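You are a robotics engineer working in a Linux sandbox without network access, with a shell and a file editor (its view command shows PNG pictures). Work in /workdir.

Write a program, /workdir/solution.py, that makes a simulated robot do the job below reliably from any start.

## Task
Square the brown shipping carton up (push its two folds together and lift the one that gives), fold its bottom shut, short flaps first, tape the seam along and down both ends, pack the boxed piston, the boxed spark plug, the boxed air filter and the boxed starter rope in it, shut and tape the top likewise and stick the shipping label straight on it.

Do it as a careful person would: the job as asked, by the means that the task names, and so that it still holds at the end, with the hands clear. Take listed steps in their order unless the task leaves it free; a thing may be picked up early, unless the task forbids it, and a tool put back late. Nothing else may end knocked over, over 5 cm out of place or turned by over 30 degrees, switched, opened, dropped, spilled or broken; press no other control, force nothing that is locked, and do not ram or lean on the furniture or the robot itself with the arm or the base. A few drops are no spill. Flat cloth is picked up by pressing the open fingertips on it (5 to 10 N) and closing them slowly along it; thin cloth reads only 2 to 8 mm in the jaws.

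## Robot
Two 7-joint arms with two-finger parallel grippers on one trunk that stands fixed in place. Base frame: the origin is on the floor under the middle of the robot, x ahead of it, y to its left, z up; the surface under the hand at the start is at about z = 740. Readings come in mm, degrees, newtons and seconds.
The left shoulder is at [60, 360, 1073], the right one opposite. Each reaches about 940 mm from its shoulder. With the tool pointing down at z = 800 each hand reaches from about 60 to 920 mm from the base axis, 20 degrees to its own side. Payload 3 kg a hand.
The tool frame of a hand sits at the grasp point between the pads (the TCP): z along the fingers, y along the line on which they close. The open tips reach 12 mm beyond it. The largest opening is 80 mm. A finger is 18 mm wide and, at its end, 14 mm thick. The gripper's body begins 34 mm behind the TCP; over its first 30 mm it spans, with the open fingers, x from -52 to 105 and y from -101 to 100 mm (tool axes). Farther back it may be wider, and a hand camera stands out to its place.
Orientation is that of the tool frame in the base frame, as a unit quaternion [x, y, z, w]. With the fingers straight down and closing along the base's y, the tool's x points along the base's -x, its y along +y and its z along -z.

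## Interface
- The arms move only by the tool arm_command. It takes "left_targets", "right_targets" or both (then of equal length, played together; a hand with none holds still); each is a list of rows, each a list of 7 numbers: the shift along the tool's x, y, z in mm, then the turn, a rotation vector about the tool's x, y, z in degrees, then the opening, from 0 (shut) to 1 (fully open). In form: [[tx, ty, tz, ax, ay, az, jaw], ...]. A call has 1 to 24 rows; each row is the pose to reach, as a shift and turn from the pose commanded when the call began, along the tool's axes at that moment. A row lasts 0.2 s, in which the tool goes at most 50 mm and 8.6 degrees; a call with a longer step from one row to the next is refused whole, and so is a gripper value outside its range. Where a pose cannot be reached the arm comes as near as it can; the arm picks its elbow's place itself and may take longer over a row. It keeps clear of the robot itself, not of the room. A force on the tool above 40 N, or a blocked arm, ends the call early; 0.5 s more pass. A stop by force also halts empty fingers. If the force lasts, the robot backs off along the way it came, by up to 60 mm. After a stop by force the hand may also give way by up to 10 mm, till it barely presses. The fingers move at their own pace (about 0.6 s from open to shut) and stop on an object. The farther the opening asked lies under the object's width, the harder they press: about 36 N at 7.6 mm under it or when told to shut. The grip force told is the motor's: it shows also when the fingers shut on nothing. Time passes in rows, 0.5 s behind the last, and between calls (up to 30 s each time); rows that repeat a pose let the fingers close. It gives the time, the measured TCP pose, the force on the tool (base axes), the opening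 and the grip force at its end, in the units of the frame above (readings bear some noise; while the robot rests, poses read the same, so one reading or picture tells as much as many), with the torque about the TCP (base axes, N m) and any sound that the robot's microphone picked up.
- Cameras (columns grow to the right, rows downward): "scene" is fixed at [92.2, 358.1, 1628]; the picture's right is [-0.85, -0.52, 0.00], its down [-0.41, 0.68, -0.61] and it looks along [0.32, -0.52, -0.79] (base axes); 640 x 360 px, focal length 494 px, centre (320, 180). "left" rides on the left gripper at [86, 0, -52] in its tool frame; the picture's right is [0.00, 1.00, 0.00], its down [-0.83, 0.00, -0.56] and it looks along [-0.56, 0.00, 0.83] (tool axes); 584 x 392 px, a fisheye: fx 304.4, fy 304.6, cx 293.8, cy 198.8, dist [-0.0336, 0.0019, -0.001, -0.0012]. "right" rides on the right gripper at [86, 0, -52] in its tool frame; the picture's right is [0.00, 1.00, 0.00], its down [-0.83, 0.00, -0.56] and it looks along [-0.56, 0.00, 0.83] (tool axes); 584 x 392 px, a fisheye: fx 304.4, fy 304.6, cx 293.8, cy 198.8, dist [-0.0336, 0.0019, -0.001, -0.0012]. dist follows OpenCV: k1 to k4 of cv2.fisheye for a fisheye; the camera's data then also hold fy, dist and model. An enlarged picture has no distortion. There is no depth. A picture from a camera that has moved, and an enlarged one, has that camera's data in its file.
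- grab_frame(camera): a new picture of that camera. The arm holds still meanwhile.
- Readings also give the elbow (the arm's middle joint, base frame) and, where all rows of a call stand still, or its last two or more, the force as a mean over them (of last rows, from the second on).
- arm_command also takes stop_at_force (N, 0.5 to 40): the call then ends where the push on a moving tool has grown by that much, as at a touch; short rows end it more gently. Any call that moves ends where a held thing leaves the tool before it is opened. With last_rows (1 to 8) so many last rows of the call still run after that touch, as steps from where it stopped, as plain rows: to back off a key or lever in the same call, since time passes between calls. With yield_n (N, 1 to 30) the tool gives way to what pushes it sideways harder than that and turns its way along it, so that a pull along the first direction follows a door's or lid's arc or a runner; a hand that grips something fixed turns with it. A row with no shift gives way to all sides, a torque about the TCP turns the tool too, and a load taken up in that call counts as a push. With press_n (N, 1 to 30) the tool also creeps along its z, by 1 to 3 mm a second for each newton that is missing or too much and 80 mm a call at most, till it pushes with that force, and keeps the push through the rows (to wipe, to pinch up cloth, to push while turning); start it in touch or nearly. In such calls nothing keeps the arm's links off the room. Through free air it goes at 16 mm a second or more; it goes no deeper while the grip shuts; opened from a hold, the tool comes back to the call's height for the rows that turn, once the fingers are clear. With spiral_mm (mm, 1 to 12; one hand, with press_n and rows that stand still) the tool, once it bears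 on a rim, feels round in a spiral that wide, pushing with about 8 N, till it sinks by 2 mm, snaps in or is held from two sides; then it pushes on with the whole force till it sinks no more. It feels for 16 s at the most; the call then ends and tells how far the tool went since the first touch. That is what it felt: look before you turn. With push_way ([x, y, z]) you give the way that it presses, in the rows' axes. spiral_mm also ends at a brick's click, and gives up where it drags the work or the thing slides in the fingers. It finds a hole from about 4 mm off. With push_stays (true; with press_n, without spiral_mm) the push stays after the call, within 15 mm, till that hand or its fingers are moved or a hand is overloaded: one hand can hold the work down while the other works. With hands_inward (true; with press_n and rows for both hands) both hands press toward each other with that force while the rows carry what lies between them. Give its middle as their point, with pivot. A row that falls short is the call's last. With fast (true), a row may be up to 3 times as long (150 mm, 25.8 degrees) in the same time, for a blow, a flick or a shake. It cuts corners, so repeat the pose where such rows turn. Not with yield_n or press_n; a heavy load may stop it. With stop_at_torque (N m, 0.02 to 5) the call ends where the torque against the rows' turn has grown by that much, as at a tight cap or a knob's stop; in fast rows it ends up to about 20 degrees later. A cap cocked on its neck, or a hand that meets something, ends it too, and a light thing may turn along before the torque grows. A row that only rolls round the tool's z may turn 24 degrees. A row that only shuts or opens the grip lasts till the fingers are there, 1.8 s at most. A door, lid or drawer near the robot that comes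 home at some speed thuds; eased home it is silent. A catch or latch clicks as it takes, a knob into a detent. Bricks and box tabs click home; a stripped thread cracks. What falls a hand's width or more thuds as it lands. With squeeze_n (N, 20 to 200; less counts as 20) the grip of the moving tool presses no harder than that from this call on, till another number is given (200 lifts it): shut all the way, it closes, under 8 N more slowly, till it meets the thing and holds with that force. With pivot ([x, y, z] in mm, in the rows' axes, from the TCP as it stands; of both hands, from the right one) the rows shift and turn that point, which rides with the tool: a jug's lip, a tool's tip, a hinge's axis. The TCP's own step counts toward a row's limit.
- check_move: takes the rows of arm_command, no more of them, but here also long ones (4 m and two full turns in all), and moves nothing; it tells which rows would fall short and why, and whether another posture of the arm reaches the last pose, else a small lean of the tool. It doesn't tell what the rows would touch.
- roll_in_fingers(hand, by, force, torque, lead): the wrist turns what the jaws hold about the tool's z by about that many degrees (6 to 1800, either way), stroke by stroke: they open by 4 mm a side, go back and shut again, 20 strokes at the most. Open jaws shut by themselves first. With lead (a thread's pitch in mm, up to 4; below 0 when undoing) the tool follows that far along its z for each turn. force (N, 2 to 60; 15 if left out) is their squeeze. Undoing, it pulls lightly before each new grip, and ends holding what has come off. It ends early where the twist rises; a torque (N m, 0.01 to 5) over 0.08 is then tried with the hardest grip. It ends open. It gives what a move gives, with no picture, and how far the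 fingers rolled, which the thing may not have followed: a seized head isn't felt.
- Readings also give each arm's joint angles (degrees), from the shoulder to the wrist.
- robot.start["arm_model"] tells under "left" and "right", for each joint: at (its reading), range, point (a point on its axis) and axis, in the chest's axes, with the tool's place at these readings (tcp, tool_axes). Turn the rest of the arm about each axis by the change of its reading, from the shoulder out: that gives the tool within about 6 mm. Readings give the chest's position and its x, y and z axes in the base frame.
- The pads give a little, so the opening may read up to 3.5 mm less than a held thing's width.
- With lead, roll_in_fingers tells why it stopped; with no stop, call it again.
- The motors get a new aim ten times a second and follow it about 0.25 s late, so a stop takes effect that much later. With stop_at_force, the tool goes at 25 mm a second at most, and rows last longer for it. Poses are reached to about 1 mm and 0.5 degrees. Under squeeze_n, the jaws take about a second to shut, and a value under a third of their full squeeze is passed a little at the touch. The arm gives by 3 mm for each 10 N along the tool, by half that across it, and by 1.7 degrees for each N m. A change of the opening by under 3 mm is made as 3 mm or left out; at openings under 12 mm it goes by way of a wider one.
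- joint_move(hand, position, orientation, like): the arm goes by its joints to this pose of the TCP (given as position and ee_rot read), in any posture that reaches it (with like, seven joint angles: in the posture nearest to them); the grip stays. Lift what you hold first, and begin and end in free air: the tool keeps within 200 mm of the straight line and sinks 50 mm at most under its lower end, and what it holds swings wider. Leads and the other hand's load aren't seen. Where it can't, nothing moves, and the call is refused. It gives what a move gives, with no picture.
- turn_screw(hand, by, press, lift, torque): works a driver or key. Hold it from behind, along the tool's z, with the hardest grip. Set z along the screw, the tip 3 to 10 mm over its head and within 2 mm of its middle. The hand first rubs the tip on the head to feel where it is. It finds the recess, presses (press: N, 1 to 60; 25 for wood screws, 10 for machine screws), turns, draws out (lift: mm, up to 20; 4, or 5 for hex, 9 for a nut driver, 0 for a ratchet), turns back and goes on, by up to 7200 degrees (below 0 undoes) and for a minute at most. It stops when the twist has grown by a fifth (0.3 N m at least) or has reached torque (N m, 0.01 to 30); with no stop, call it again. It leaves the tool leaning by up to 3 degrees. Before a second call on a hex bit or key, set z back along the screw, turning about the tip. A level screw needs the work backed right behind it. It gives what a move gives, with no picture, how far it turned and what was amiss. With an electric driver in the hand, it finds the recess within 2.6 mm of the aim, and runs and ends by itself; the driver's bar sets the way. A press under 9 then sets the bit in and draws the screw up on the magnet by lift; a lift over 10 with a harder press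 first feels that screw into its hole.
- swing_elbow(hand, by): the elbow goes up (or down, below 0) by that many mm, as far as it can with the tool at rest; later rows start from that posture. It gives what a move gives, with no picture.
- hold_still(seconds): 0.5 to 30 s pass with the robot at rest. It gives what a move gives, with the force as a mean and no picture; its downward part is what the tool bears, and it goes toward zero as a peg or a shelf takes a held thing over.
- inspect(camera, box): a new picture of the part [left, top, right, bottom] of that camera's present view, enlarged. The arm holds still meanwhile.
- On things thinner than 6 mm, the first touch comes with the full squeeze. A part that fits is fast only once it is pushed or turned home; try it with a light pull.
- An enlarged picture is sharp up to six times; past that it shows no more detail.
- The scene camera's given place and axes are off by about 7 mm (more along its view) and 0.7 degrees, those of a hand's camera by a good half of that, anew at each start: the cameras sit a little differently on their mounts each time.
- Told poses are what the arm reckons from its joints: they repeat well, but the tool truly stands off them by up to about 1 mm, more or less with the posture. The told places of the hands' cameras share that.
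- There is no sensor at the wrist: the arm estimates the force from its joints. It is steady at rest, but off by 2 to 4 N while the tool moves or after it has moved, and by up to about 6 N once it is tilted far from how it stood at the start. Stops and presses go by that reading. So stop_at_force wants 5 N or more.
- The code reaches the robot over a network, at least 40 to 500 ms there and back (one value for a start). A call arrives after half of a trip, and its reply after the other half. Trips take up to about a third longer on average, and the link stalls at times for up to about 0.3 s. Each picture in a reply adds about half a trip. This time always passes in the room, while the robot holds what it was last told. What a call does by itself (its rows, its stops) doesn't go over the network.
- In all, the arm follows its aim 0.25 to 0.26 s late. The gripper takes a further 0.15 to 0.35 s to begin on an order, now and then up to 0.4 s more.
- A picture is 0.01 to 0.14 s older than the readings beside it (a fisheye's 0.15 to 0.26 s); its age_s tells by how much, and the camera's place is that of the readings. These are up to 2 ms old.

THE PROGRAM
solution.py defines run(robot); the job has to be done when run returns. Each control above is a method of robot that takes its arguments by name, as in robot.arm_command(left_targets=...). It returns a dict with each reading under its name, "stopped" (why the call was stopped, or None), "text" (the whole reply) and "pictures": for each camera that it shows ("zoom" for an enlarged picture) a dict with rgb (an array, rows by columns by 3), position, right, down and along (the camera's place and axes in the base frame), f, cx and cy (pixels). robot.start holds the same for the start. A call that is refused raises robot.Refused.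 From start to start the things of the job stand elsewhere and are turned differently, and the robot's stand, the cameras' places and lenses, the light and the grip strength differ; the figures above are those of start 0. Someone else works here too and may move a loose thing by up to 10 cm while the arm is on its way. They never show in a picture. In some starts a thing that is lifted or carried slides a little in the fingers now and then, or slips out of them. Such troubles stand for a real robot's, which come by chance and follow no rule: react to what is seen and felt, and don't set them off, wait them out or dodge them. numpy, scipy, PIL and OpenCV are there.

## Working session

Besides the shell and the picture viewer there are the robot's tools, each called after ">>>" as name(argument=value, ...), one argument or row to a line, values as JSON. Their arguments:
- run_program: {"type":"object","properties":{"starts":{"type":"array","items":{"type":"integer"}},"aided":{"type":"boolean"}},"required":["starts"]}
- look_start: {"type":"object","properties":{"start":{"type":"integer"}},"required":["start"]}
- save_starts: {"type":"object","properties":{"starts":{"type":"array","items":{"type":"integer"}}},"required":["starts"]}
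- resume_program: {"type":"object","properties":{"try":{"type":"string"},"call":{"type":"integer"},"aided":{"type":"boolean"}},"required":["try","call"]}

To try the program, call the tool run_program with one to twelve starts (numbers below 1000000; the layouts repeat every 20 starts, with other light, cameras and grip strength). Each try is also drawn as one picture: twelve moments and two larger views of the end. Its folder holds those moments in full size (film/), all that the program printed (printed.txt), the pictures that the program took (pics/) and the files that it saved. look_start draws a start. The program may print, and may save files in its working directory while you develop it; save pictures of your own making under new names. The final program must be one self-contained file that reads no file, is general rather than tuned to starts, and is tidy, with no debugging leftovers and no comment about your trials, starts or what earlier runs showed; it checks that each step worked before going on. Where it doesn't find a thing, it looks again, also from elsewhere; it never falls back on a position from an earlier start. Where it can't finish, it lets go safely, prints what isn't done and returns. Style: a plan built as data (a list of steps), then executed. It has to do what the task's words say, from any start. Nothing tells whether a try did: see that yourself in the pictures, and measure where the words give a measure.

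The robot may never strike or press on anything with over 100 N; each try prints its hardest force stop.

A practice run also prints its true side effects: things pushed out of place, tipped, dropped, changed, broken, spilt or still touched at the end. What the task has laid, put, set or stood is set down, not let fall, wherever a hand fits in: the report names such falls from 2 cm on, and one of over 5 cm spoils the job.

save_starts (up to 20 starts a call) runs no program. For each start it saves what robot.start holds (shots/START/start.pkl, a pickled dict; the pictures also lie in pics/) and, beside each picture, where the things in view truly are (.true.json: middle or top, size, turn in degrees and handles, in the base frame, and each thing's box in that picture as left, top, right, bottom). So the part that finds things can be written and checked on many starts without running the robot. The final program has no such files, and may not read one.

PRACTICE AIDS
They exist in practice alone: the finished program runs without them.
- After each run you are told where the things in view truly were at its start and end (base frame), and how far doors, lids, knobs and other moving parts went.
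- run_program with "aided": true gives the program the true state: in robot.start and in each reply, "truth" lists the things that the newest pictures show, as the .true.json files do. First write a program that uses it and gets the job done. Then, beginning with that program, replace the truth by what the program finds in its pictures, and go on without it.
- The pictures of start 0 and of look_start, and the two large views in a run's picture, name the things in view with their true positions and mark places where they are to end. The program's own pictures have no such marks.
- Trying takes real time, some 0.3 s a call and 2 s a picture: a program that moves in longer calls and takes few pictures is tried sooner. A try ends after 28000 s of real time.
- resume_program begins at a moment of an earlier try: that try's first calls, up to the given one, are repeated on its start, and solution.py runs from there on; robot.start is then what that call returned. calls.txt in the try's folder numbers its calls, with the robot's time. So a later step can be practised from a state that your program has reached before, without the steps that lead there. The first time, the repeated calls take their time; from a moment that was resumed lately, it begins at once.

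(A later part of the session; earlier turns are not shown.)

>>> resume_program(
  try="096_start800",
  call=511,
  aided=true,
)

```text
start 800: the program ran to its end; ended at 1132 s after 50 calls; force stops 0; side effects: none; picture: runs/100_start800/film.png
truly, at the start (base frame, mm): brown shipping carton middle [420.0, -132.0, 742.0], turned -89.0 degrees; boxed piston middle [419.0, 200.0, 768.0], turned -29.0 degrees; brown shipping carton inside top [375.0, -134.0, 828.0], turned -89.0 degrees; boxed spark plug middle [392.0, 298.0, 753.0], turned 90.0 degrees; boxed air filter middle [530.0, 92.0, 757.0], turned 147.0 degrees; boxed starter rope middle [361.0, 101.0, 755.0], turned -157.0 degrees; shipping label middle [646.0, 185.0, 815.0], turned -99.0 degrees; carton leaflet middle [779.0, -184.0, 873.0], turned -82.0 degrees; label feeder middle [672.0, 181.0, 777.0], turned -99.0 degrees; brown shipping carton back top flap middle [518.0, -300.0, 752.0], turned to 0.0 degrees (shut 90.0, open 0.0); brown shipping carton front top flap middle [514.0, -130.0, 742.0], turned to 0.0 degrees (shut 90.0, open 0.0); brown shipping carton left top flap middle [509.0, -95.0, 749.0], turned to 0.0 degrees (shut 90.0, open 0.0); brown shipping carton back wall middle [424.0, -302.0, 752.0], turned to 178.0 degrees (shut 90.0, open 0.0); brown shipping carton left wall middle [419.0, -97.0, 749.0], turned to 2.0 degrees (shut 90.0, open 0.0); red tape gun middle [494.0, -506.0, 769.0], turned 2.0 degrees; brown shipping carton back bottom flap middle [330.0, -305.0, 752.0], turned to 0.0 degrees (shut 90.0, open 0.0)
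truly, at the end (base frame, mm): brown shipping carton middle [556.0, -242.0, 792.0], turned -121.0 degrees; shipping label middle [446.0, -180.0, 845.0], turned 149.0 degrees; red tape gun middle [502.0, -509.0, 769.0], turned 2.0 degrees; brown shipping carton right top flap middle [438.0, -267.0, 838.0], turned to 91.0 degrees (shut 90.0, open 0.0); brown shipping carton right wall middle [417.0, -305.0, 792.0], turned to 87.8 degrees (shut 90.0, open 0.0); brown shipping carton front top flap middle [519.0, -220.0, 843.0], turned to 90.2 degrees (shut 90.0, open 0.0); brown shipping carton back top flap middle [441.0, -180.0, 843.0], turned to 90.2 degrees (shut 90.0, open 0.0); label feeder middle [672.0, 181.0, 777.0], turned -99.0 degrees
truly, parts that move: brown shipping carton back top flap turns from 90 (shut) to 0 (open) degrees: 0 at the start, 0 to 90.3 on the way, 90.2 at the end; brown shipping carton front top flap turns from 90 (shut) to 0 (open) degrees: 0 at the start, 0 to 90.2 on the way, 90.2 at the end; brown shipping carton left top flap turns from 90 (shut) to 0 (open) degrees: 0 at the start, 0 to 90.3 on the way, 90 at the end; brown shipping carton back wall turns from 90 (shut) to 0 (open) degrees: 178 at the start, 92.2 to 178 on the way, 92.2 at the end; brown shipping carton left wall turns from 90 (shut) to 0 (open) degrees: 2 at the start, 2 to 87.8 on the way, 87.8 at the end; brown shipping carton back bottom flap turns from 90 (shut) to 0 (open) degrees: 0 at the start, 0 to 0 on the way, 0 at the end; brown shipping carton right top flap turns from 90 (shut) to 0 (open) degrees: 91.1 at the start, 91 to 91.1 on the way, 91 at the end; brown shipping carton right wall turns from 90 (shut) to 0 (open) degrees: 87.8 at the start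, 87.8 to 87.8 on the way, 87.8 at the end
done
```

```bash
cd /workdir; cat runs/100_start800/log.txt | cut -c1-200 | sed -n '15,70p'; awk '/^== 18/,/^== 20/' runs/096_start801/log.txt | grep -v "ready+" | cut -c1-210
```

```text
  . #18 lay_label+19 | l z931 d[-0.2  0.4 -0.8] F[-2.1 -0.9 -2.2] w0.4 g25 T[-40. -16.  26.] | ql [55,22,-9,118,98,43,-54]
  . #19 lay_label+21 | l z889 d[-0.1 -0.7  0. ] F[-0.7  1.8 -1.8] w0.4 g25 T[-73.   0.   3.] | ql [61,26,-10,117,87,28,-49]
  . #20 ready+24 | l z890 d[-0.2 -0.7  0.3] F[-0.4  1.1 -2.9] w0.4 g25 T[-73.   6.  -3.] | qr [10,-32,4,141,2,71,-66]
  . #21 lay_label+23 | l z889 d[ 0.  -0.7  0.1] F[ 0.5  0.9 -3.4] w0.4 g25 T[-76.  10.  -9.] | r z922 d[ 0.2 -0.2  0.1] F[-0.6 -0.4  4.7] w15.5 | qr [35,-15,-20,162,56,29,-114]
  . #22 press+1 | l z890 d[-0.5 -1.   0.3] F[ 0.7  1.4 -2.3] w0.4 g24 T[-64.  19. -15.] | r z873 d[ 0.6 -0.2 -0.4] F[-1.3 -0.7  4.8] w15.5 | qr [40,-3,-21,158,74,27,-129]
  . #23 press+2 | l z890 d[-0.5 -1.2  0.3] F[ 0.5  0.8 -1.8] w0.4 g25 T[-58.  11. -11.] | r z861 d[0. 0. 0.] F[-1.5  0.1  4.5] w15.5 | qr [40,0,-21,157,79,28,-134]
  . #24 press+3 | l z890 d[-0.5 -1.2  0.4] F[ 0.9  0.4 -1.8] w0.4 g25 T[-55.  18. -11.] | r z861 d[0.  0.  2.9] F[-3.5  0.3 13.3] w15.5 | qr [40,0,-21,157,79,28,-134]
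  . #25 lay_label+25 | l z890 d[-0.6 -1.1  0.5] F[ 0.7  0.9 -1.7] w16.3 | r z861 d[ 0.2 -0.1  2.9] F[-2.8  0.2 12.9] w15.9 | ql [61,26,-10,117,87,28,-49]
  . #26 lay_label+26 | l z917 d[-0.9 -0.9  0.3] F[-1.1  1.3 -3.4] w16.3 | r z861 d[ 0.2 -0.1  2.9] F[-2.7  0.4 12.9] w15.9 | ql [60,22,-12,120,82,29,-46]
  . #27 withdraw+1 | ql [65,2,-19,108,1,70,22] | qr [13,-32,2,141,2,71,-65]
   jm left [  2. -33.   6. 142.   4.  72.   6.] like [  2. -33.   6.]
  . #29 ready+24 | ql [2,-33,6,142,4,72,6]
  . #30 ready+24 | qr [4,-1,12,96,8,112,18]
   MOVED shipping label [646. 185. 815.] [446.0, -180.0, 845.0] 149.0 0
   v03 shut_carton .22,.86 [ 484.1 -201.9] 240.0 err [ 4.1 -1.6] 1.0 skew 1 [78. 81. 51. 50.] |  -121 90 bt=90 ft=90 lt=90 lw=88 rt=91 rw=88 0s
   v03 label .68,.94 [ 449.5 -180.5] 328.2 err [ 3.5 -0.5] -0.8 0s
== 21 press the label down [1102s] #32 real 126
   v03 label .68,.94 [ 449.5 -180.5] 328.2 err [ 3.5 -0.5] -0.8 0s
  . #33 ready+24 | qr [12,-29,8,138,4,70,-42]
  . #34 press+1 | r z871 d[-0.1  0.4 -0.2] F[-0.1 -0.5  2.8] w24.1 | qr [11,-2,11,157,0,25,-38]
  . #35 press+2 | r z858 d[0. 0. 0.] F[-1.2 -0.1  3.4] w24.1 | qr [11,1,10,157,-1,23,-38]
  . #36 press+3 | r z858 d[ 0.1 -0.1  2.9] F[-3.6 -1.8 11.7] w24.4 | qr [11,1,10,157,0,23,-38]
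  . #37 press_label+6 | r z871 d[-0.3 -0.2 -0.3] F[-0.2 -0.9  1.4] w24.1 | qr [11,-2,11,157,1,25,-39]
  . #38 press+1 | r z871 d[-0.2  0.  -0.2] F[-0.8 -0.6  1.5] w24.1 | qr [13,3,12,151,-1,27,-35]
  . #39 press+2 | r z858 d[0. 0. 0.] F[-2.  -1.   3.7] w24.4 | qr [12,5,12,151,-2,24,-34]
  . #40 press+3 | r z858 d[0. 0. 3.] F[-4.2 -2.1 11.1] w24.4 | qr [13,5,12,151,-2,24,-34]
  . #41 press_label+6 | r z871 d[-0.3 -0.2  0.1] F[-0.6 -0.9  1.2] w24.1 | qr [12,2,12,151,0,26,-35]
  . #42 press+1 | r z870 d[-0.4 -0.1 -0.5] F[-0.3 -2.7  2.4] w24.1 | qr [14,7,13,145,-3,28,-31]
  . #43 press+2 | r z858 d[0. 0. 0.] F[-1.3 -2.   3.5] w24.1 | qr [14,9,12,145,-4,26,-30]
  . #44 press+3 | r z858 d[0.  0.  2.9] F[-3.5 -3.2 10.4] w24.1 | qr [14,9,12,145,-4,26,-30]
  . #45 press_label+6 | r z870 d[ 0.1 -0.5 -0.6] F[-0.3 -2.3 -0.5] w24.1 | qr [14,7,13,145,-4,28,-30]
  . #46 lift+1 | qr [15,-18,12,129,4,69,-35]
  . #47 ready+24 | qr [6,-1,10,96,8,112,18]
   v04 shut_carton .22,.86 [ 483.8 -201.6] 239.9 err [ 3.8 -1.3] 0.9 skew 2 [78. 81. 51. 50.] |  -121 90 bt=90 ft=90 lt=90 lw=88 rt=91 rw=88 0s
   v04 label .70,.99 [ 447.6 -180.8] 330.3 err [ 1.6 -0.8] 1.3 0s
== 22 clear the hands [1129s] #49 real 152
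  . #50 ready+24 | qr [-8,-29,-13,138,-6,70,-18]
== end [1132s] real 154
== 18 tape the top [1005s] #419 real 1133
   v43 carton .16,.95/.26,1.00 [ 470.3 -205.8] 241.4  skew 3 [79. 79. 52. 49.] | bt=52 ft=52 lt=93 lw=88 rt=90 rw=88 1s
   v44 gun .74,1.00/.74,1.00/.38,1.00 [ 460.8 -526.6] 1.1 err [ 0.3 -1.5] -0.9 1s
   jm right [-134.   60.  136.  128.  -43.   76. -169.] like [-125.   68.  135.]
  . #428 grasp+3 | r z839 d[ 0.2 -0.  -0.2] F[ 1.4 -2.3  1.4] w45.6 | qr [-118,56,71,150,-107,30,-140]
   v45 gun .65,1.00/.65,1.00/.40,1.00 [ 461.3 -522.4] 0.7 err [0.8 2.8] -1.3 1s
  . #431 grasp+9 | r z804 d[-0.2  0.   0. ] F[ 1.4 -1.6  1.4] w45.6 | qr [-114,59,65,147,-115,30,-136]
  . #432 grasp+10 | r z768 d[-0.  -0.2 -0.5] F[ 1.6 -1.6  2.1] w45.6 | qr [-111,64,60,144,-122,31,-133]
  . #433 grasp+12 | r z769 d[-0.1  0.  -0.1] F[ 1.1 -1.   2.7] w21.9 g36 T[ 4. 46. -7.] | qr [-111,64,60,144,-122,31,-133]
  . #434 grasp+14 | r z804 d[-0.6 -0.6 -0.1] F[ 1.8 -1.9 -2.6] w21.9 g36 T[ -7.  55. -24.] | qr [-114,59,65,148,-115,30,-136]
  . #435 grasp+16 | r z1270 d[-0.4  0.3 -0.1] F[ 0.6 -1.7 -3.8] w21.9 g36 T[ -8.  37. -20.] | qr [-135,60,136,128,-42,75,-169]
   MOVED red tape gun [ 497. -507.  769.] [503.0, -510.0, 1270.0] 1.0 0
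   gun in hand (array([37.4, 17.9,  0.1]), 1.0, 0) False
   jm right [-46.  45. 100. 100.  19.  94. -92.] like [-47.  44.  99.]
   > #438 heard: thud
  . #438 hold_shut+4 | r z970 d[0.3 1.  6.6] F[ 0.5  5.8 17.1] w34.6 g36 T[-133.  131.  -30.] | qr [-24,66,65,80,0,96,-110]
   jm left [ 15.   4.  55. 136.  13.  18. -29.] like [11.  4. 59.]
  . #440 hold_shut+7 | l z938 d[-1.   0.3  0.8] F[-2.6 -2.1 -2.6] w80.0 | r z970 d[0.4 1.2 6.2] F[-0.7  5.8 16.6] w34.4 g36 T[-147.  125.  -36.] | ql [27,39,35,100,-16,27,-22]
  . #442 hold_shut+9 | l z865 d[ 1.4 -0.7  3.2] F[ 0.2 -4.1  4.3] w50.2 | r z970 d[0.2 1.3 6.1] F[-0.6  5.7 16.2] w34.6 g36 T[-152.  120.  -31.] | ql [30,46,30,99,-19,20,-21]
  . #443 hold_shut+11 | l z859 d[ 1.4 -0.6 11.6] F[-1.2 -0.9 17.6] w50.1 | r z970 d[0.1 1.3 6.1] F[-0.4  5.4 15.9] w34.6 g36 T[-150.  120.  -26.] | ql [30,46,30,99,-19,19,-21]
   MOVED boxed piston [ 433. -184.  771.] [399.0, -278.0, 771.0] 65.0 0
   MOVED boxed spark plug [ 501. -219.  757.] [469.0, -310.0, 756.0] -25.0 0
   MOVED boxed air filter [ 503. -224.  787.] [471.0, -314.0, 786.0] -27.0 0
   MOVED boxed starter rope [ 435. -186.  816.] [402.0, -279.0, 816.0] 66.0 3
   MOVED red tape gun [ 503. -510. 1270.] [533.0, -72.0, 851.0] -128.0 90
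   gun in hand (array([121. , -39.6, -10.3]), -128.0, 90) [('left wall', [-23.0, 7.0]), ('front bottom flap', [93.0, 60.0])]
  . #445 roll_tape+6 | l z859 d[ 1.4 -0.6 11.6] F[-1.4 -0.7 17.7] w50.1 | r z976 d[-0.9 -0.1  0.8] F[-2.6  0.5  1.3] w33.9 g36 T[-69.  63. -35.] | qr [-25,65,66,82,0,96,-111]
  . #446 bear+7 | l z859 d[ 1.4 -0.7 11.6] F[-1.3 -1.  17.6] w50.1 | r z980 d[1.6 2.1 4.6] F[-0.3  5.  10.9] w33.0 g35 T[-66.  63. -37.] | qr [-27,64,66,84,0,95,-112]
  . #447 bear+7 | l z859 d[ 1.4 -0.7 11.6] F[-1.1 -0.9 17.6] w50.1 | r z980 d[1.7 1.9 4.8] F[ 0.5  6.  12.9] w32.8 g35 T[-67.  66. -39.] | qr [-28,64,67,84,1,95,-112]
  . #449 roll_tape+11 | l z859 d[ 1.4 -1.  11.6] F[-1.5 -1.4 17.7] w50.2 | r z1042 d[ 0.7 -0.1 -0.7] F[-1.  -0.1 -5.1] w21.9 g36 T[ -7.  14. -43.] | qr [-32,59,71,86,4,98,-110]
   @ ['tape', 'g', 'roll_tape', 'require']
PRINT Trying to tape the top: the tape does not take on the carton.
  . #450 feel_for_loss+3 | l z859 d[ 1.4 -1.  11.6] F[-1.5 -1.5 17.7] w50.2 | r z1042 d[ 0.7  0.1 -0.8] F[-1.1  0.  -5.1] w21.9 g36 T[ -8.  13. -42.] | qr [-32,59,71,86,4,98,-110]
  . #451 back_off+4 | l z860 d[ 1.9 -0.8  2.9] F[ 1.7 -3.4  3. ] w69.8 | r z1042 d[ 1.  -0.1 -1. ] F[-1.   0.1 -4.8] w21.9 g36 T[-10.  12. -32.] | ql [31,46,30,98,-19,20,-21]
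  . #452 back_off+5 | l z1014 d[ 0.9 -0.5 -0.6] F[-2.7 -5.5 -2. ] w69.9 | r z1041 d[ 1.1 -0.2 -1.1] F[-1.  -0.1 -4.7] w21.9 g36 T[ -8.  10. -35.] | ql [24,33,39,98,-12,35,-24]
  . #453 back_off+8 | l z1029 d[ 1.5 -0.2 -0.7] F[-2.2 -3.4 -2.1] w69.9 | r z1042 d[ 1.1 -0.2 -1. ] F[-1.  -0.6 -4.9] w21.9 g36 T[ -5.   8. -36.] | ql [12,18,48,117,-1,29,-30]
  . #454 withdraw+1 | r z1042 d[ 0.8 -0.1 -1. ] F[-0.9  0.2 -4.2] w21.9 g36 T[-14.   3. -28.] | ql [8,3,51,108,-2,70,-27]
  . #455 back_off+4 | r z1052 d[ 0.9 -0.1 -0.7] F[-1.3 -0.1 -5. ] w21.9 g37 T[-21. -22. -43.] | qr [-28,60,70,81,4,99,-109]
  . #456 back_off+5 | r z1072 d[ 1.2 -0.4 -0.9] F[-1.3 -1.  -4.5] w21.9 g36 T[-11.  -8. -40.] | qr [-28,59,71,80,5,101,-108]
  . #458 put_back+5 | r z1269 d[ 1.5 -0.1 -0.9] F[-1.2 -0.1 -4.4] w21.9 g36 T[-17.   4. -36.] | qr [-46,43,88,86,19,110,-98]
   jm right [-133.   60.  136.  127.  -43.   76. -169.] like [-133.   61.  136.]
  . #460 put_back+7 | r z804 d[-0.1 -0.1  0.1] F[ 0.6 -3.2  2.9] w21.9 g36 T[ -4. -10.  -1.] | qr [-115,61,66,148,-116,31,-136]
  . #461 put_back+8 | r z803 d[0. 0. 0.] F[-0.4 -3.2 -0.6] w21.9 g36 T[-9.  9. -8.] | qr [-114,61,65,147,-116,31,-136]
  . #462 put_back+9 | r z803 d[0.  0.  0.1] F[ 0.9 -1.9  0.8] w45.9 | qr [-114,61,65,147,-116,31,-136]
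  . #463 put_back+11 | r z804 d[0.6 0.8 0.5] F[ 0.9 -2.   0.6] w45.9 | qr [-114,60,66,148,-114,31,-136]
  . #464 put_back+12 | qr [-138,63,125,145,-53,60,-166]
   jm right [  8.  -3.   8.  99.   9. 111.  17.] like [17. -3. -1.]
   v46 shut_carton .06,.50 NONE  0s
   v46 shut_carton .19,.97 [ 436.6 -294.4] 247.2  skew 2 [79. 79. 52. 49.] | bt=53 ft=53 lt=92 lw=88 rt=90 0s
   v46 taped 0.25
   @ ['check_taped', 'require']
PRINT Trying to tape the top: the seam is not taped.
   v47 carton .19,.95/.28,1.00 [ 436.9 -294.4] 246.5  skew 2 [80. 79. 53. 52.] | bt=53 ft=53 lt=92 lw=88 rt=90 rw=88 1s
  . #475 approach+5 | l z878 d[-1.7 -0.  -1.4] F[ 0.2 -2.6 -2.9] w36.2 | r z880 d[ 0.3 -0.5  0.2] F[ 0.6 -1.7  1.9] w35.5 | ql [5,51,41,91,20,58,-79] | qr [22,6,-57,149,45,70,-125]
  . #476 transport+4 | l z819 d[-0.8 -0.3 -1.1] F[-1.4 -2.5 -4.6] w36.2 | r z820 d[ 0.5 -0.4  0.3] F[-0.3 -2.3  2. ] w35.5 | ql [8,57,39,90,19,54,-81] | qr [20,21,-50,148,59,71,-136]
  . #477 transport+6 | l z818 d[ 5.5  5.3 -1.6] F[ 6.   8.6 -6.1] w36.5 | r z820 d[-2.2 -4.6  0.4] F[ -7.1 -13.4   0.5] w35.8 | ql [10,58,39,89,18,52,-80] | qr [22,20,-48,149,60,69,-135]
  . #478 transport+9 | l z826 d[ 5.6  6.  -2.2] F[ 7.5  8.  -4.8] w36.6 | r z828 d[-1.8 -4.2 -0.2] F[ -8.  -14.1   0.8] w35.8 | ql [0,54,38,94,18,58,-85] | qr [32,15,-42,151,71,62,-128]
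  . #479 transport+14 | l z819 d[ 5.3  5.8 -0. ] F[5.9 8.9 0.9] w36.5 | r z820 d[-2.  -4.3  1.2] F[ -7.4 -14.5   3.6] w35.8 | ql [0,54,38,94,18,58,-86] | qr [31,17,-41,150,72,63,-129]
  . #480 transport+15 | l z817 d[-0.7 -0.4 -1.4] F[ 0.4 -3.7 -5. ] w36.2 | r z819 d[ 0.2 -0.1  0.2] F[-0.8 -1.9  1.2] w35.5 | ql [-1,54,38,94,17,59,-87] | qr [29,17,-42,151,71,64,-130]
  . #481 withdraw+1 | ql [-2,2,38,108,-2,71,-68] | qr [8,-33,-14,141,-8,72,-56]
   MOVED boxed piston [ 399. -273.  771.] [438.0, -178.0, 771.0] 65.0 0
   MOVED boxed spark plug [ 469. -304.  756.] [507.0, -210.0, 757.0] -26.0 0
   MOVED boxed air filter [ 471. -308.  786.] [509.0, -214.0, 787.0] -27.0 0
   MOVED boxed starter rope [ 401. -274.  816.] [440.0, -178.0, 816.0] 65.0 3
   v48 carton .17,.95/.26,1.00 [ 474.9 -200.5] 244.4  skew 3 [79. 80. 53. 51.] | bt=53 ft=53 lt=92 lw=88 rt=90 rw=88 1s
   MOVED red tape gun [533. -72. 851.] [581.0, -520.0, 769.0] 3.0 0
   v49 gun .09,1.00/.08,1.00/.09,1.00 NONE  0s
   v49 gun .09,1.00/.74,1.00/.40,1.00 [ 546.2 -541. ] 2.8 err [ 1.4 -2.2] -0.2 0s
   jm right [-127.   46.  126.  117.  -38.   68. -176.] like [-114.   61.  126.]
   jm right [-125.   48.  126.  117.  -40.   69. -174.] like [-100.   75.  125.]
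  . #492 grasp+3 | r z839 d[-0.   0.2 -0.2] F[ 1.4 -2.1  1.5] w46.1 | qr [-95,46,60,136,-94,18,-142]
   v50 gun .65,1.00/.65,1.00/.39,1.00 [ 545.7 -537.3] 2.5 err [0.8 1.5] -0.5 0s
  . #495 grasp+9 | r z804 d[-0.6  0.2 -0.2] F[ 1.7 -2.   0.8] w46.1 | qr [-91,50,55,133,-102,18,-137]
  . #496 grasp+10 | r z769 d[0.5 0.1 0. ] F[ 1.5 -1.4  0.1] w46.1 | qr [-89,56,52,130,-110,20,-133]
  . #497 grasp+12 | r z769 d[0.3 0.2 0. ] F[ 1.1 -0.9  0.9] w21.9 g36 T[  8.  15. -11.] | qr [-89,56,52,130,-110,19,-133]
  . #498 grasp+14 | r z804 d[-0.7 -0.3 -0.1] F[ 1.4 -2.  -3. ] w21.9 g36 T[-12.  47. -15.] | qr [-91,51,56,133,-103,18,-136]
  . #499 grasp+16 | r z1270 d[-0.5  0.2 -0.1] F[ 1.8 -1.8 -3.7] w21.9 g37 T[-11.  41. -29.] | qr [-126,48,126,117,-40,69,-174]
   MOVED red tape gun [ 581. -520.  769.] [581.0, -521.0, 1269.0] 3.0 0
   gun in hand (array([36.3, 18. , -0.8]), 3.0, 0) False
   jm right [-45.  43.  97.  98.  21.  97. -95.] like [-45.  42.  97.]
  . #502 hold_shut+4 | r z963 d[-0.2 -0.3 -0.2] F[-2.   0.7 -5.4] w21.9 g36 T[-14.   7. -11.] | qr [-21,66,64,79,0,97,-114]
  . #504 hold_shut+7 | l z935 d[-1.2  0.2 -2.6] F[-1.7 -3.5 -2.3] w80.0 | r z964 d[-0.4 -0.   0.1] F[-2.1  0.5 -5. ] w21.9 g37 T[-15.   0. -23.] | ql [25,40,37,100,-20,27,-17]
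  . #505 hold_shut+9 | l z866 d[ 0.7 -0.1  4.7] F[ 0.2 -5.5  4.8] w50.6 | r z964 d[-0.3 -0.   0.1] F[-2.   0.3 -4.9] w21.9 g36 T[-16.   0. -25.] | ql [29,46,32,99,-23,20,-16]
  . #506 hold_shut+11 | l z859 d[ 0.4 -0.2 11.7] F[-1.1 -1.8 18.5] w50.4 | r z964 d[-0.5  0.2  0.2] F[-2.1  0.4 -4.9] w21.9 g36 T[-16.   0. -25.] | ql [29,47,31,98,-24,19,-16]
   MOVED red tape gun [ 581. -521. 1269.] [568.0, -13.0, 928.0] 173.0 90
   gun in hand (array([35.7, 17.4, -0.6]), 173.0, 90) [('right wall', [121.0, 1.0]), ('front bottom flap', [-5.0, 43.0]), ('left wall', [-123.0, -1.0])]
  . #508 roll_tape+6 | l z859 d[ 0.5 -0.2 11.7] F[-1.2 -1.3 18.8] w50.4 | r z976 d[-0.1  0.2  0.6] F[-2.3  0.2 -4.5] w21.9 g36 T[-16.   9. -30.] | qr [-22,65,64,80,1,98,-114]
  . #509 bear+7 | l z859 d[ 0.5 -0.2 11.7] F[-1.4 -1.8 18.7] w50.4 | r z975 d[-0.4  0.8 -0.2] F[-1.3 -0.1 -3.8] w21.9 g36 T[-10.  -4. -26.] | qr [-25,63,65,83,1,97,-115]
  . #510 bear+7 | l z859 d[ 0.5 -0.2 11.6] F[-1.2 -1.8 18.7] w50.4 | r z975 d[-0.1  0.1 -0.6] F[-1.8 -0.1 -3.7] w21.9 g36 T[-11.  -3. -26.] | qr [-25,63,65,83,1,97,-115]
  . #511 bear+7 | l z859 d[ 0.5 -0.3 11.6] F[-1.2 -1.8 18.7] w50.4 | r z975 d[ 0.1  0.3 -0.2] F[-2.   0.2 -3.6] w21.9 g36 T[ -8.  -1. -26.] | qr [-25,63,65,84,1,97,-115]
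  . #512 bear+7 | l z859 d[ 0.5 -0.3 11.6] F[-1.1 -1.9 18.4] w50.4 | r z975 d[ 0.5  0.3 -0.1] F[-1.2  1.7 -3.8] w21.9 g36 T[ 13. -12. -23.] | qr [-26,63,65,84,1,96,-116]
  . #513 bear+7 | l z859 d[ 0.5 -0.3 11.6] F[-1.1 -1.9 18.5] w50.4 | r z975 d[ 0.6  0.6 -0.4] F[-1.7  1.7 -4.3] w21.9 g36 T[ 25. -13. -30.] | qr [-26,63,65,84,1,96,-116]
   > #514 heard: rip, rip, rip
   > #515 heard: rip
  . #515 roll_tape+11 | l z859 d[ 0.5 -0.4 11.6] F[-1.  -2.3 18.3] w50.4 | r z1042 d[ 0.2  0.5 -0.3] F[-2.4 -0.3 -4.6] w21.9 g36 T[ -6.  -1. -44.] | qr [-29,58,69,85,5,100,-112]
  . #516 roll_tape+13 | l z859 d[ 0.5 -0.4 11.6] F[-1.  -2.2 18.6] w50.4 | r z1043 d[-0.4  0.3  0.1] F[-1.5 -0.2 -4.6] w21.9 g36 T[ -1.   7. -23.] | qr [-31,57,69,87,5,100,-113]
  . #517 bear+7 | l z859 d[ 0.5 -0.4 11.6] F[-1.  -2.4 18.5] w50.4 | r z1036 d[ 0.3  0.3 -0.1] F[-1.8  0.4 -5.3] w21.9 g36 T[-13.  11.  -7.] | qr [-31,57,69,88,4,100,-114]
  . #518 bear+7 | l z859 d[ 0.5 -0.4 11.6] F[-0.7 -2.5 18.3] w50.4 | r z1035 d[0.1 0.5 1.4] F[-1.3  0.6  1.2] w21.9 g36 T[-18.   6. -15.] | qr [-31,57,69,88,4,100,-114]
  . #519 bear+7 | l z859 d[ 0.5 -0.4 11.6] F[-0.7 -2.7 18.3] w50.4 | r z1035 d[0.2 0.4 2.2] F[-1.4  0.7  1.4] w21.9 g36 T[-19.   5. -14.] | qr [-31,57,69,88,4,100,-114]
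  . #520 bear+7 | l z859 d[ 0.5 -0.4 11.6] F[-0.5 -2.7 18. ] w50.6 | r z1035 d[0.2 0.3 3. ] F[-1.7  0.8  4. ] w21.9 g36 T[-29.   2. -16.] | qr [-31,57,69,87,4,100,-114]
   > #521 heard: rip
  . #521 roll_tape+15 | l z859 d[ 0.5 -0.4 11.6] F[-0.5 -2.3 18.3] w50.6 | r z1035 d[0.6 1.2 2.8] F[-2.2  1.   5.8] w21.9 g36 T[-10.  26. -19.] | qr [-33,56,69,89,5,100,-114]
  . #522 roll_tape+17 | l z868 d[ 0.  -0.3  0.9] F[-0.7 -2.5  2.3] w29.8 | r z1035 d[0.8 1.1 2.8] F[-2.4  1.3  6.2] w21.9 g36 T[-15.  27. -18.] | ql [68,29,-12,118,-32,14,62]
  . #523 roll_tape+18 | l z859 d[-0.5 -0.3 11.7] F[-3.5  3.9 23.4] w29.8 | r z1035 d[0.6 1.2 2.7] F[-2.2  1.   5.8] w21.9 g36 T[-20.  23. -16.] | ql [69,30,-13,118,-32,13,63]
   > #524 heard: rip, rip, rip
   > #525 heard: rip, rip
  . #525 roll_tape+19 | l z859 d[-0.4 -0.5 11.7] F[-3.8  2.4 23.5] w29.8 | r z1038 d[0.8 1.2 3.1] F[-1.1  1.6  9.1] w21.9 g36 T[ 17.  -1. -29.] | qr [-80,48,85,120,0,103,-136]
  . #526 roll_tape+20 | l z859 d[-0.4 -0.6 11.7] F[-3.9  3.1 23.8] w29.8 | r z964 d[-0.2  0.4  1.1] F[-2.3  0.8  3. ] w21.9 g36 T[ 42. -30. -36.] | qr [-105,73,79,127,-11,106,-180]
  . #527 roll_tape+21 | l z859 d[-0.3 -0.7 11.7] F[-4.1  2.4 23.4] w29.8 | r z936 d[ 0.2 -0.1  0.1] F[-1.7 -0.1 -3. ] w21.9 g35 T[-44.   6. -34.] | qr [-106,74,76,125,-15,109,-182]
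  . #528 bear+7 | l z859 d[-0.3 -0.7 11.8] F[-4.4  2.3 23.5] w29.8 | r z936 d[-0.4  0.3 -0.2] F[-2.  -0.6 -3.2] w21.9 g36 T[-38.  -6. -39.] | qr [-106,74,76,125,-14,108,-182]
   > #529 heard: rip
  . #529 bear+7 | l z859 d[-0.3 -0.7 11.7] F[-4.1  2.2 23.2] w29.8 | r z936 d[-0.4 -0.7 -0.2] F[-3.6 -3.8 -2.3] w21.9 g36 T[-47.   9. -39.] | qr [-106,74,76,125,-14,108,-181]
  . #530 bear+7 | l z859 d[-0.3 -0.7 11.7] F[-4.1  2.3 23.6] w29.8 | r z936 d[-0.6 -1.4 -0.5] F[-4.2 -5.4 -2. ] w21.9 g36 T[-59.  15. -34.] | qr [-105,74,76,125,-14,108,-181]
  . #531 bear+7 | l z859 d[-0.3 -0.7 11.7] F[-3.9  2.1 23.3] w29.8 | r z922 d[-0.2 -1.4  0.2] F[-5.  -5.3 -1.7] w21.9 g36 T[-57.  19. -22.] | qr [-104,74,74,125,-16,107,-182]
   > #532 heard: rip
  . #532 roll_tape+26 | l z859 d[-0.3 -0.7 11.8] F[-4.1  2.4 23.6] w29.8 | r z908 d[-0.4 -1.5  0.6] F[-4.1 -4.5 -3.2] w21.9 g36 T[-57.  25. -22.] | qr [-104,75,73,124,-17,107,-183]
  . #533 roll_tape+29 | l z859 d[-0.2 -0.8 11.8] F[-5.3  3.8 24.9] w29.8 | r z936 d[-0.2 -0.6 -0.4] F[-3.4 -2.6 -3.3] w21.9 g36 T[-65.  25. -49.] | qr [-101,69,77,127,-14,104,-172]
  . #534 roll_tape+29 | l z859 d[-0.2 -0.8 11.8] F[-4.3  2.7 23.8] w29.8 | r z948 d[-0.4 -0.1 -0.3] F[-3.5 -2.8 -4.7] w21.9 g36 T[-80.  13. -52.] | qr [-100,66,79,128,-13,102,-166]
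   > #535 heard: snap
  . #535 roll_tape+29 | l z859 d[-0.2 -0.8 11.8] F[-4.1  2.2 23.3] w29.8 | r z953 d[-0.8  0.2 -0.4] F[-3.1 -2.3 -5. ] w21.9 g36 T[-53.   6. -55.] | qr [-99,64,80,128,-13,102,-164]
  . #536 roll_tape+32 | l z859 d[-0.2 -0.9 11.7] F[-4.   2.4 23.5] w29.8 | r z953 d[-0.2  0.3 -0.2] F[-2.1  0.3 -4.7] w21.9 g36 T[-18.  21. -38.] | qr [-102,64,80,128,-14,105,-166]
  . #537 roll_tape+33 | l z859 d[-0.2 -0.9 11.7] F[-3.9  1.8 23.3] w29.8 | r z1080 d[-0.   0.4 -0.9] F[-2.2 -0.2 -4.6] w21.9 g36 T[-11.  11. -46.] | qr [-105,52,94,123,-2,115,-151]
   MOVED red tape gun [568. -13. 928.] [385.0, -394.0, 1053.0] 65.0 90
   gun in hand (array([37.6, 17.7, -1.4]), 65.0, 90) False
  . #539 withdraw+1 | r z1080 d[-0.   0.3 -0.6] F[-1.9 -0.4 -3.5] w21.9 g36 T[-19.   7. -31.] | ql [58,2,1,108,0,71,33]
   jm left [  2. -33.   6. 142.   4.  72.   6.] like [  2. -33.   6.]
  . #542 put_back+5 | r z1269 d[ 0.   0.2 -0.9] F[-3.  -0.1 -4.8] w21.9 g36 T[-22.   5. -44.] | qr [-90,46,96,91,14,135,-137]
  . #544 put_back+7 | r z803 d[-0.3  0.9 -1. ] F[ 0.7 -1.7 -3.1] w21.9 g36 T[-13.  52.  -1.] | qr [-104,72,68,135,-108,39,-145]
  . #545 put_back+8 | r z769 d[0. 0. 0.] F[ 0.7 -1.3 -0.8] w21.9 g36 T[-6. 28. -3.] | qr [-102,75,64,132,-114,38,-143]
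  . #546 put_back+9 | r z769 d[ 0.1 -0.4  0.1] F[ 1.  -1.2  2. ] w45.9 | qr [-102,74,64,132,-114,38,-143]
  . #547 put_back+11 | r z804 d[-0.   0.3 -0.2] F[ 0.4 -1.3  0.3] w45.9 | qr [-104,71,68,135,-108,39,-145]
  . #548 put_back+12 | qr [-119,63,114,132,-62,64,-163]
   jm right [  3.  -2.  14.  98.   9. 112.  17.] like [17. -2. -1.]
   v51 shut_carton .20,.99 [ 474.9 -199.6] 244.9  skew 2 [79. 80. 53. 51.] | bt=90 ft=90 lt=92 lw=88 rt=91 rw=88 0s
   v51 taped 1.0
   MOVED red tape gun [ 385. -394. 1053.] [584.0, -521.0, 769.0] 3.0 0
   v52 taped 1.0
   v53 taped 1.0
== 19 have the tape gun back in its place [1358s] #559 real 1633
== 20 lay the label on [1358s] #559 real 1633
```

```bash
cd /workdir; for r in runs/093_start70{1,4,7,8} runs/096_start80{2,3,5,6}; do echo "$r: $(awk '/^== /{s=$2} /lw=/{match($0,/lw=[0-9]+/); v=substr($0,RSTART+3,RLENGTH-3); if (s!=p) {printf " %s:", s; p=s; q=""}; if (v!=q) printf "%s,", v; q=v}' $r/log.txt)"; done; grep -n "lost" src/*.py | grep -v eyes_; sed -n 482,523p src/skills.py
```

```text
runs/093_start701:  1:77, 2:83, 3:88, 4:88, 5:88, 6:88, 7:88, 9:88, 10:88, 11:88, 12:88, 13:88, 14:88, 15:88, 16:89, 17:89, 18:89, 20:89, 21:89,
runs/093_start704:  1:77, 2:91, 3:88, 4:88, 5:88, 6:89, 7:89,88, 9:88, 10:88, 11:88, 12:88, 13:88, 14:88, 15:88, 16:89, 17:89, 18:89, 20:89, 21:89,
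runs/093_start707:  1:80, 2:88, 3:88, 4:88, 5:88, 6:89, 7:89,88, 9:88, 10:88, 11:88, 12:88, 13:88, 14:88, 15:88, 16:89, 17:89, 18:89, 20:89, 21:89,
runs/093_start708:  1:76, 2:83, 3:88, 4:88, 5:88, 6:89, 7:89,88, 9:88, 10:88, 11:88, 12:88, 13:88, 14:88, 15:88, 16:89, 17:89, 18:89, 20:89, 21:89,
runs/096_start802:  1:78, 2:86, 3:88, 4:88, 5:88, 6:88, 7:88, 9:88, 10:88, 11:88, 12:88, 13:88, 14:88, 15:88, 16:88, 17:88, 18:88, 20:88, 21:88,
runs/096_start803:  1:76, 2:87, 3:88, 4:88, 5:88, 6:88, 7:88, 9:88, 10:88, 11:88, 12:88, 13:88, 14:88, 15:88, 16:88, 17:88, 18:88, 20:88, 21:88,
runs/096_start805:  1:76, 2:87, 3:88, 4:88, 5:88, 6:88, 7:88, 9:88, 10:88, 11:88, 12:88, 13:88, 14:88, 15:88, 16:88, 17:88, 18:88, 20:88, 21:88,
runs/096_start806:  1:77, 2:83, 3:88, 4:88, 5:88, 6:88, 7:88, 9:88, 10:88, 11:88, 12:88, 13:88, 14:88, 15:88, 16:88, 17:88, 18:88, 20:88, 21:88,
src/skills.py:205:        self.lost = {}                  # where the things belong that have slipped out of a hand
src/skills.py:271:                self.lost.setdefault(name, thing)
src/skills.py:342:        gun, label = self.lost.get('tape gun', self.things['tape gun']), self.things['label']
src/skills.py:644:        for _ in range(4 if 'tape gun' in self.lost else 0):
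src/skills.py:645:            gun, home = self.see('tape gun', 'right', find_gun), self.lost['tape gun']
src/skills.py:654:                del self.lost['tape gun']
src/skills.py:658:        require('tape gun' not in self.lost, 'the tape gun is not in its place')
    def tip_flap(self, flap, angle, final, dwell):
        """Sets the shut fingertips on the edge of a flap that stands at this angle, leads it inward along its arc and holds it there."""
        hands, on_edge = self.hands, flap.on_edge
        hands.go('right', on_edge(angle, 25), speed=35)
        hands.trim('right')
        hands.go('right', on_edge(angle, 5), speed=8)
        require(hands.go('right', on_edge(angle, -7), touch=5) or angle > 10, 'the fingers missed the edge of a flap')
        felt = np.clip(hands.aim['right'].p[2] - on_edge(angle).p[2], -3, 3)
        hands.go('right', *[on_edge(at, felt + lift) for at, lift in ((0, -4), (5, -5), (10, -5), (20, -3.5), (30, -1)) if at >= angle], speed=5)
        hands.go('right', *[on_edge(at) for at in np.linspace(40, final, 5)], speed=8)
        hands.wait(dwell)
        hands.go('right', *[on_edge(at, 5) for at in (70, 55, 40)], on_edge(40, 45), speed=18)

    def crease_flap(self, flap, dwell):
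        """Leads a half folded short flap into the carton and pinches it against its wall, so that it springs back to level."""
        hands, first, opened = self.hands, flap.leading(35, off=8), flap.pinched(56).by(-4 * flap.inward)
        hands.go('right', first.at(hands.aim['right'].p[2]), first, speed=20)
        hands.go('right', *[flap.leading(angle) for angle in (45, 60, 75, 85, 95, 110, 125)], flap.leading(138, 50), speed=7, loose=True)
        hands.go('right', *[flap.pinched(jaw) for jaw in (40, 40, 30, 30, 23, 23, 23)], speed=6, loose=True)
        hands.wait(dwell)
        hands.go('right', *[opened] * 3, opened.by(45 * Z), speed=12, loose=True)
        hands.shift('right', 110 * Z, speed=30)

    def fold(self, z, index):
        """Folds a flap; the longer it is held, the less it springs back."""
        carton = self.berthed(find_carton, z)
        flap, angle = Flap.of(carton, index), (*carton.flaps, 0)[index]
        self.carton = carton._replace(flaps=(*carton.flaps[:index], 52))
        first, last = flap.on_edge(angle) if angle < 30 else flap.leading(35), flap.pinched(40) if index < 2 else flap.on_edge(90)
        self.hands.ready('right', [first.at(HIGH), first, flap.on_edge(80), last, last.at(HIGH)])
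        if angle < 30:
            self.tip_flap(flap, angle, *((80, .5) if index < 2 else (91, 7)))
        if index < 2:
            self.crease_flap(flap, 2.5 if z == UPRIGHT else .5)
        self.lift('right')

    def check_folded(self, z, index):
        angle = (*self.see_carton(find_carton, z).flaps, 0)[index]
        require(angle > (70 if index < 2 else 30), f'the flap stands at {angle:.0f} degrees')

    # ------------------------------------------------------------ packing
```

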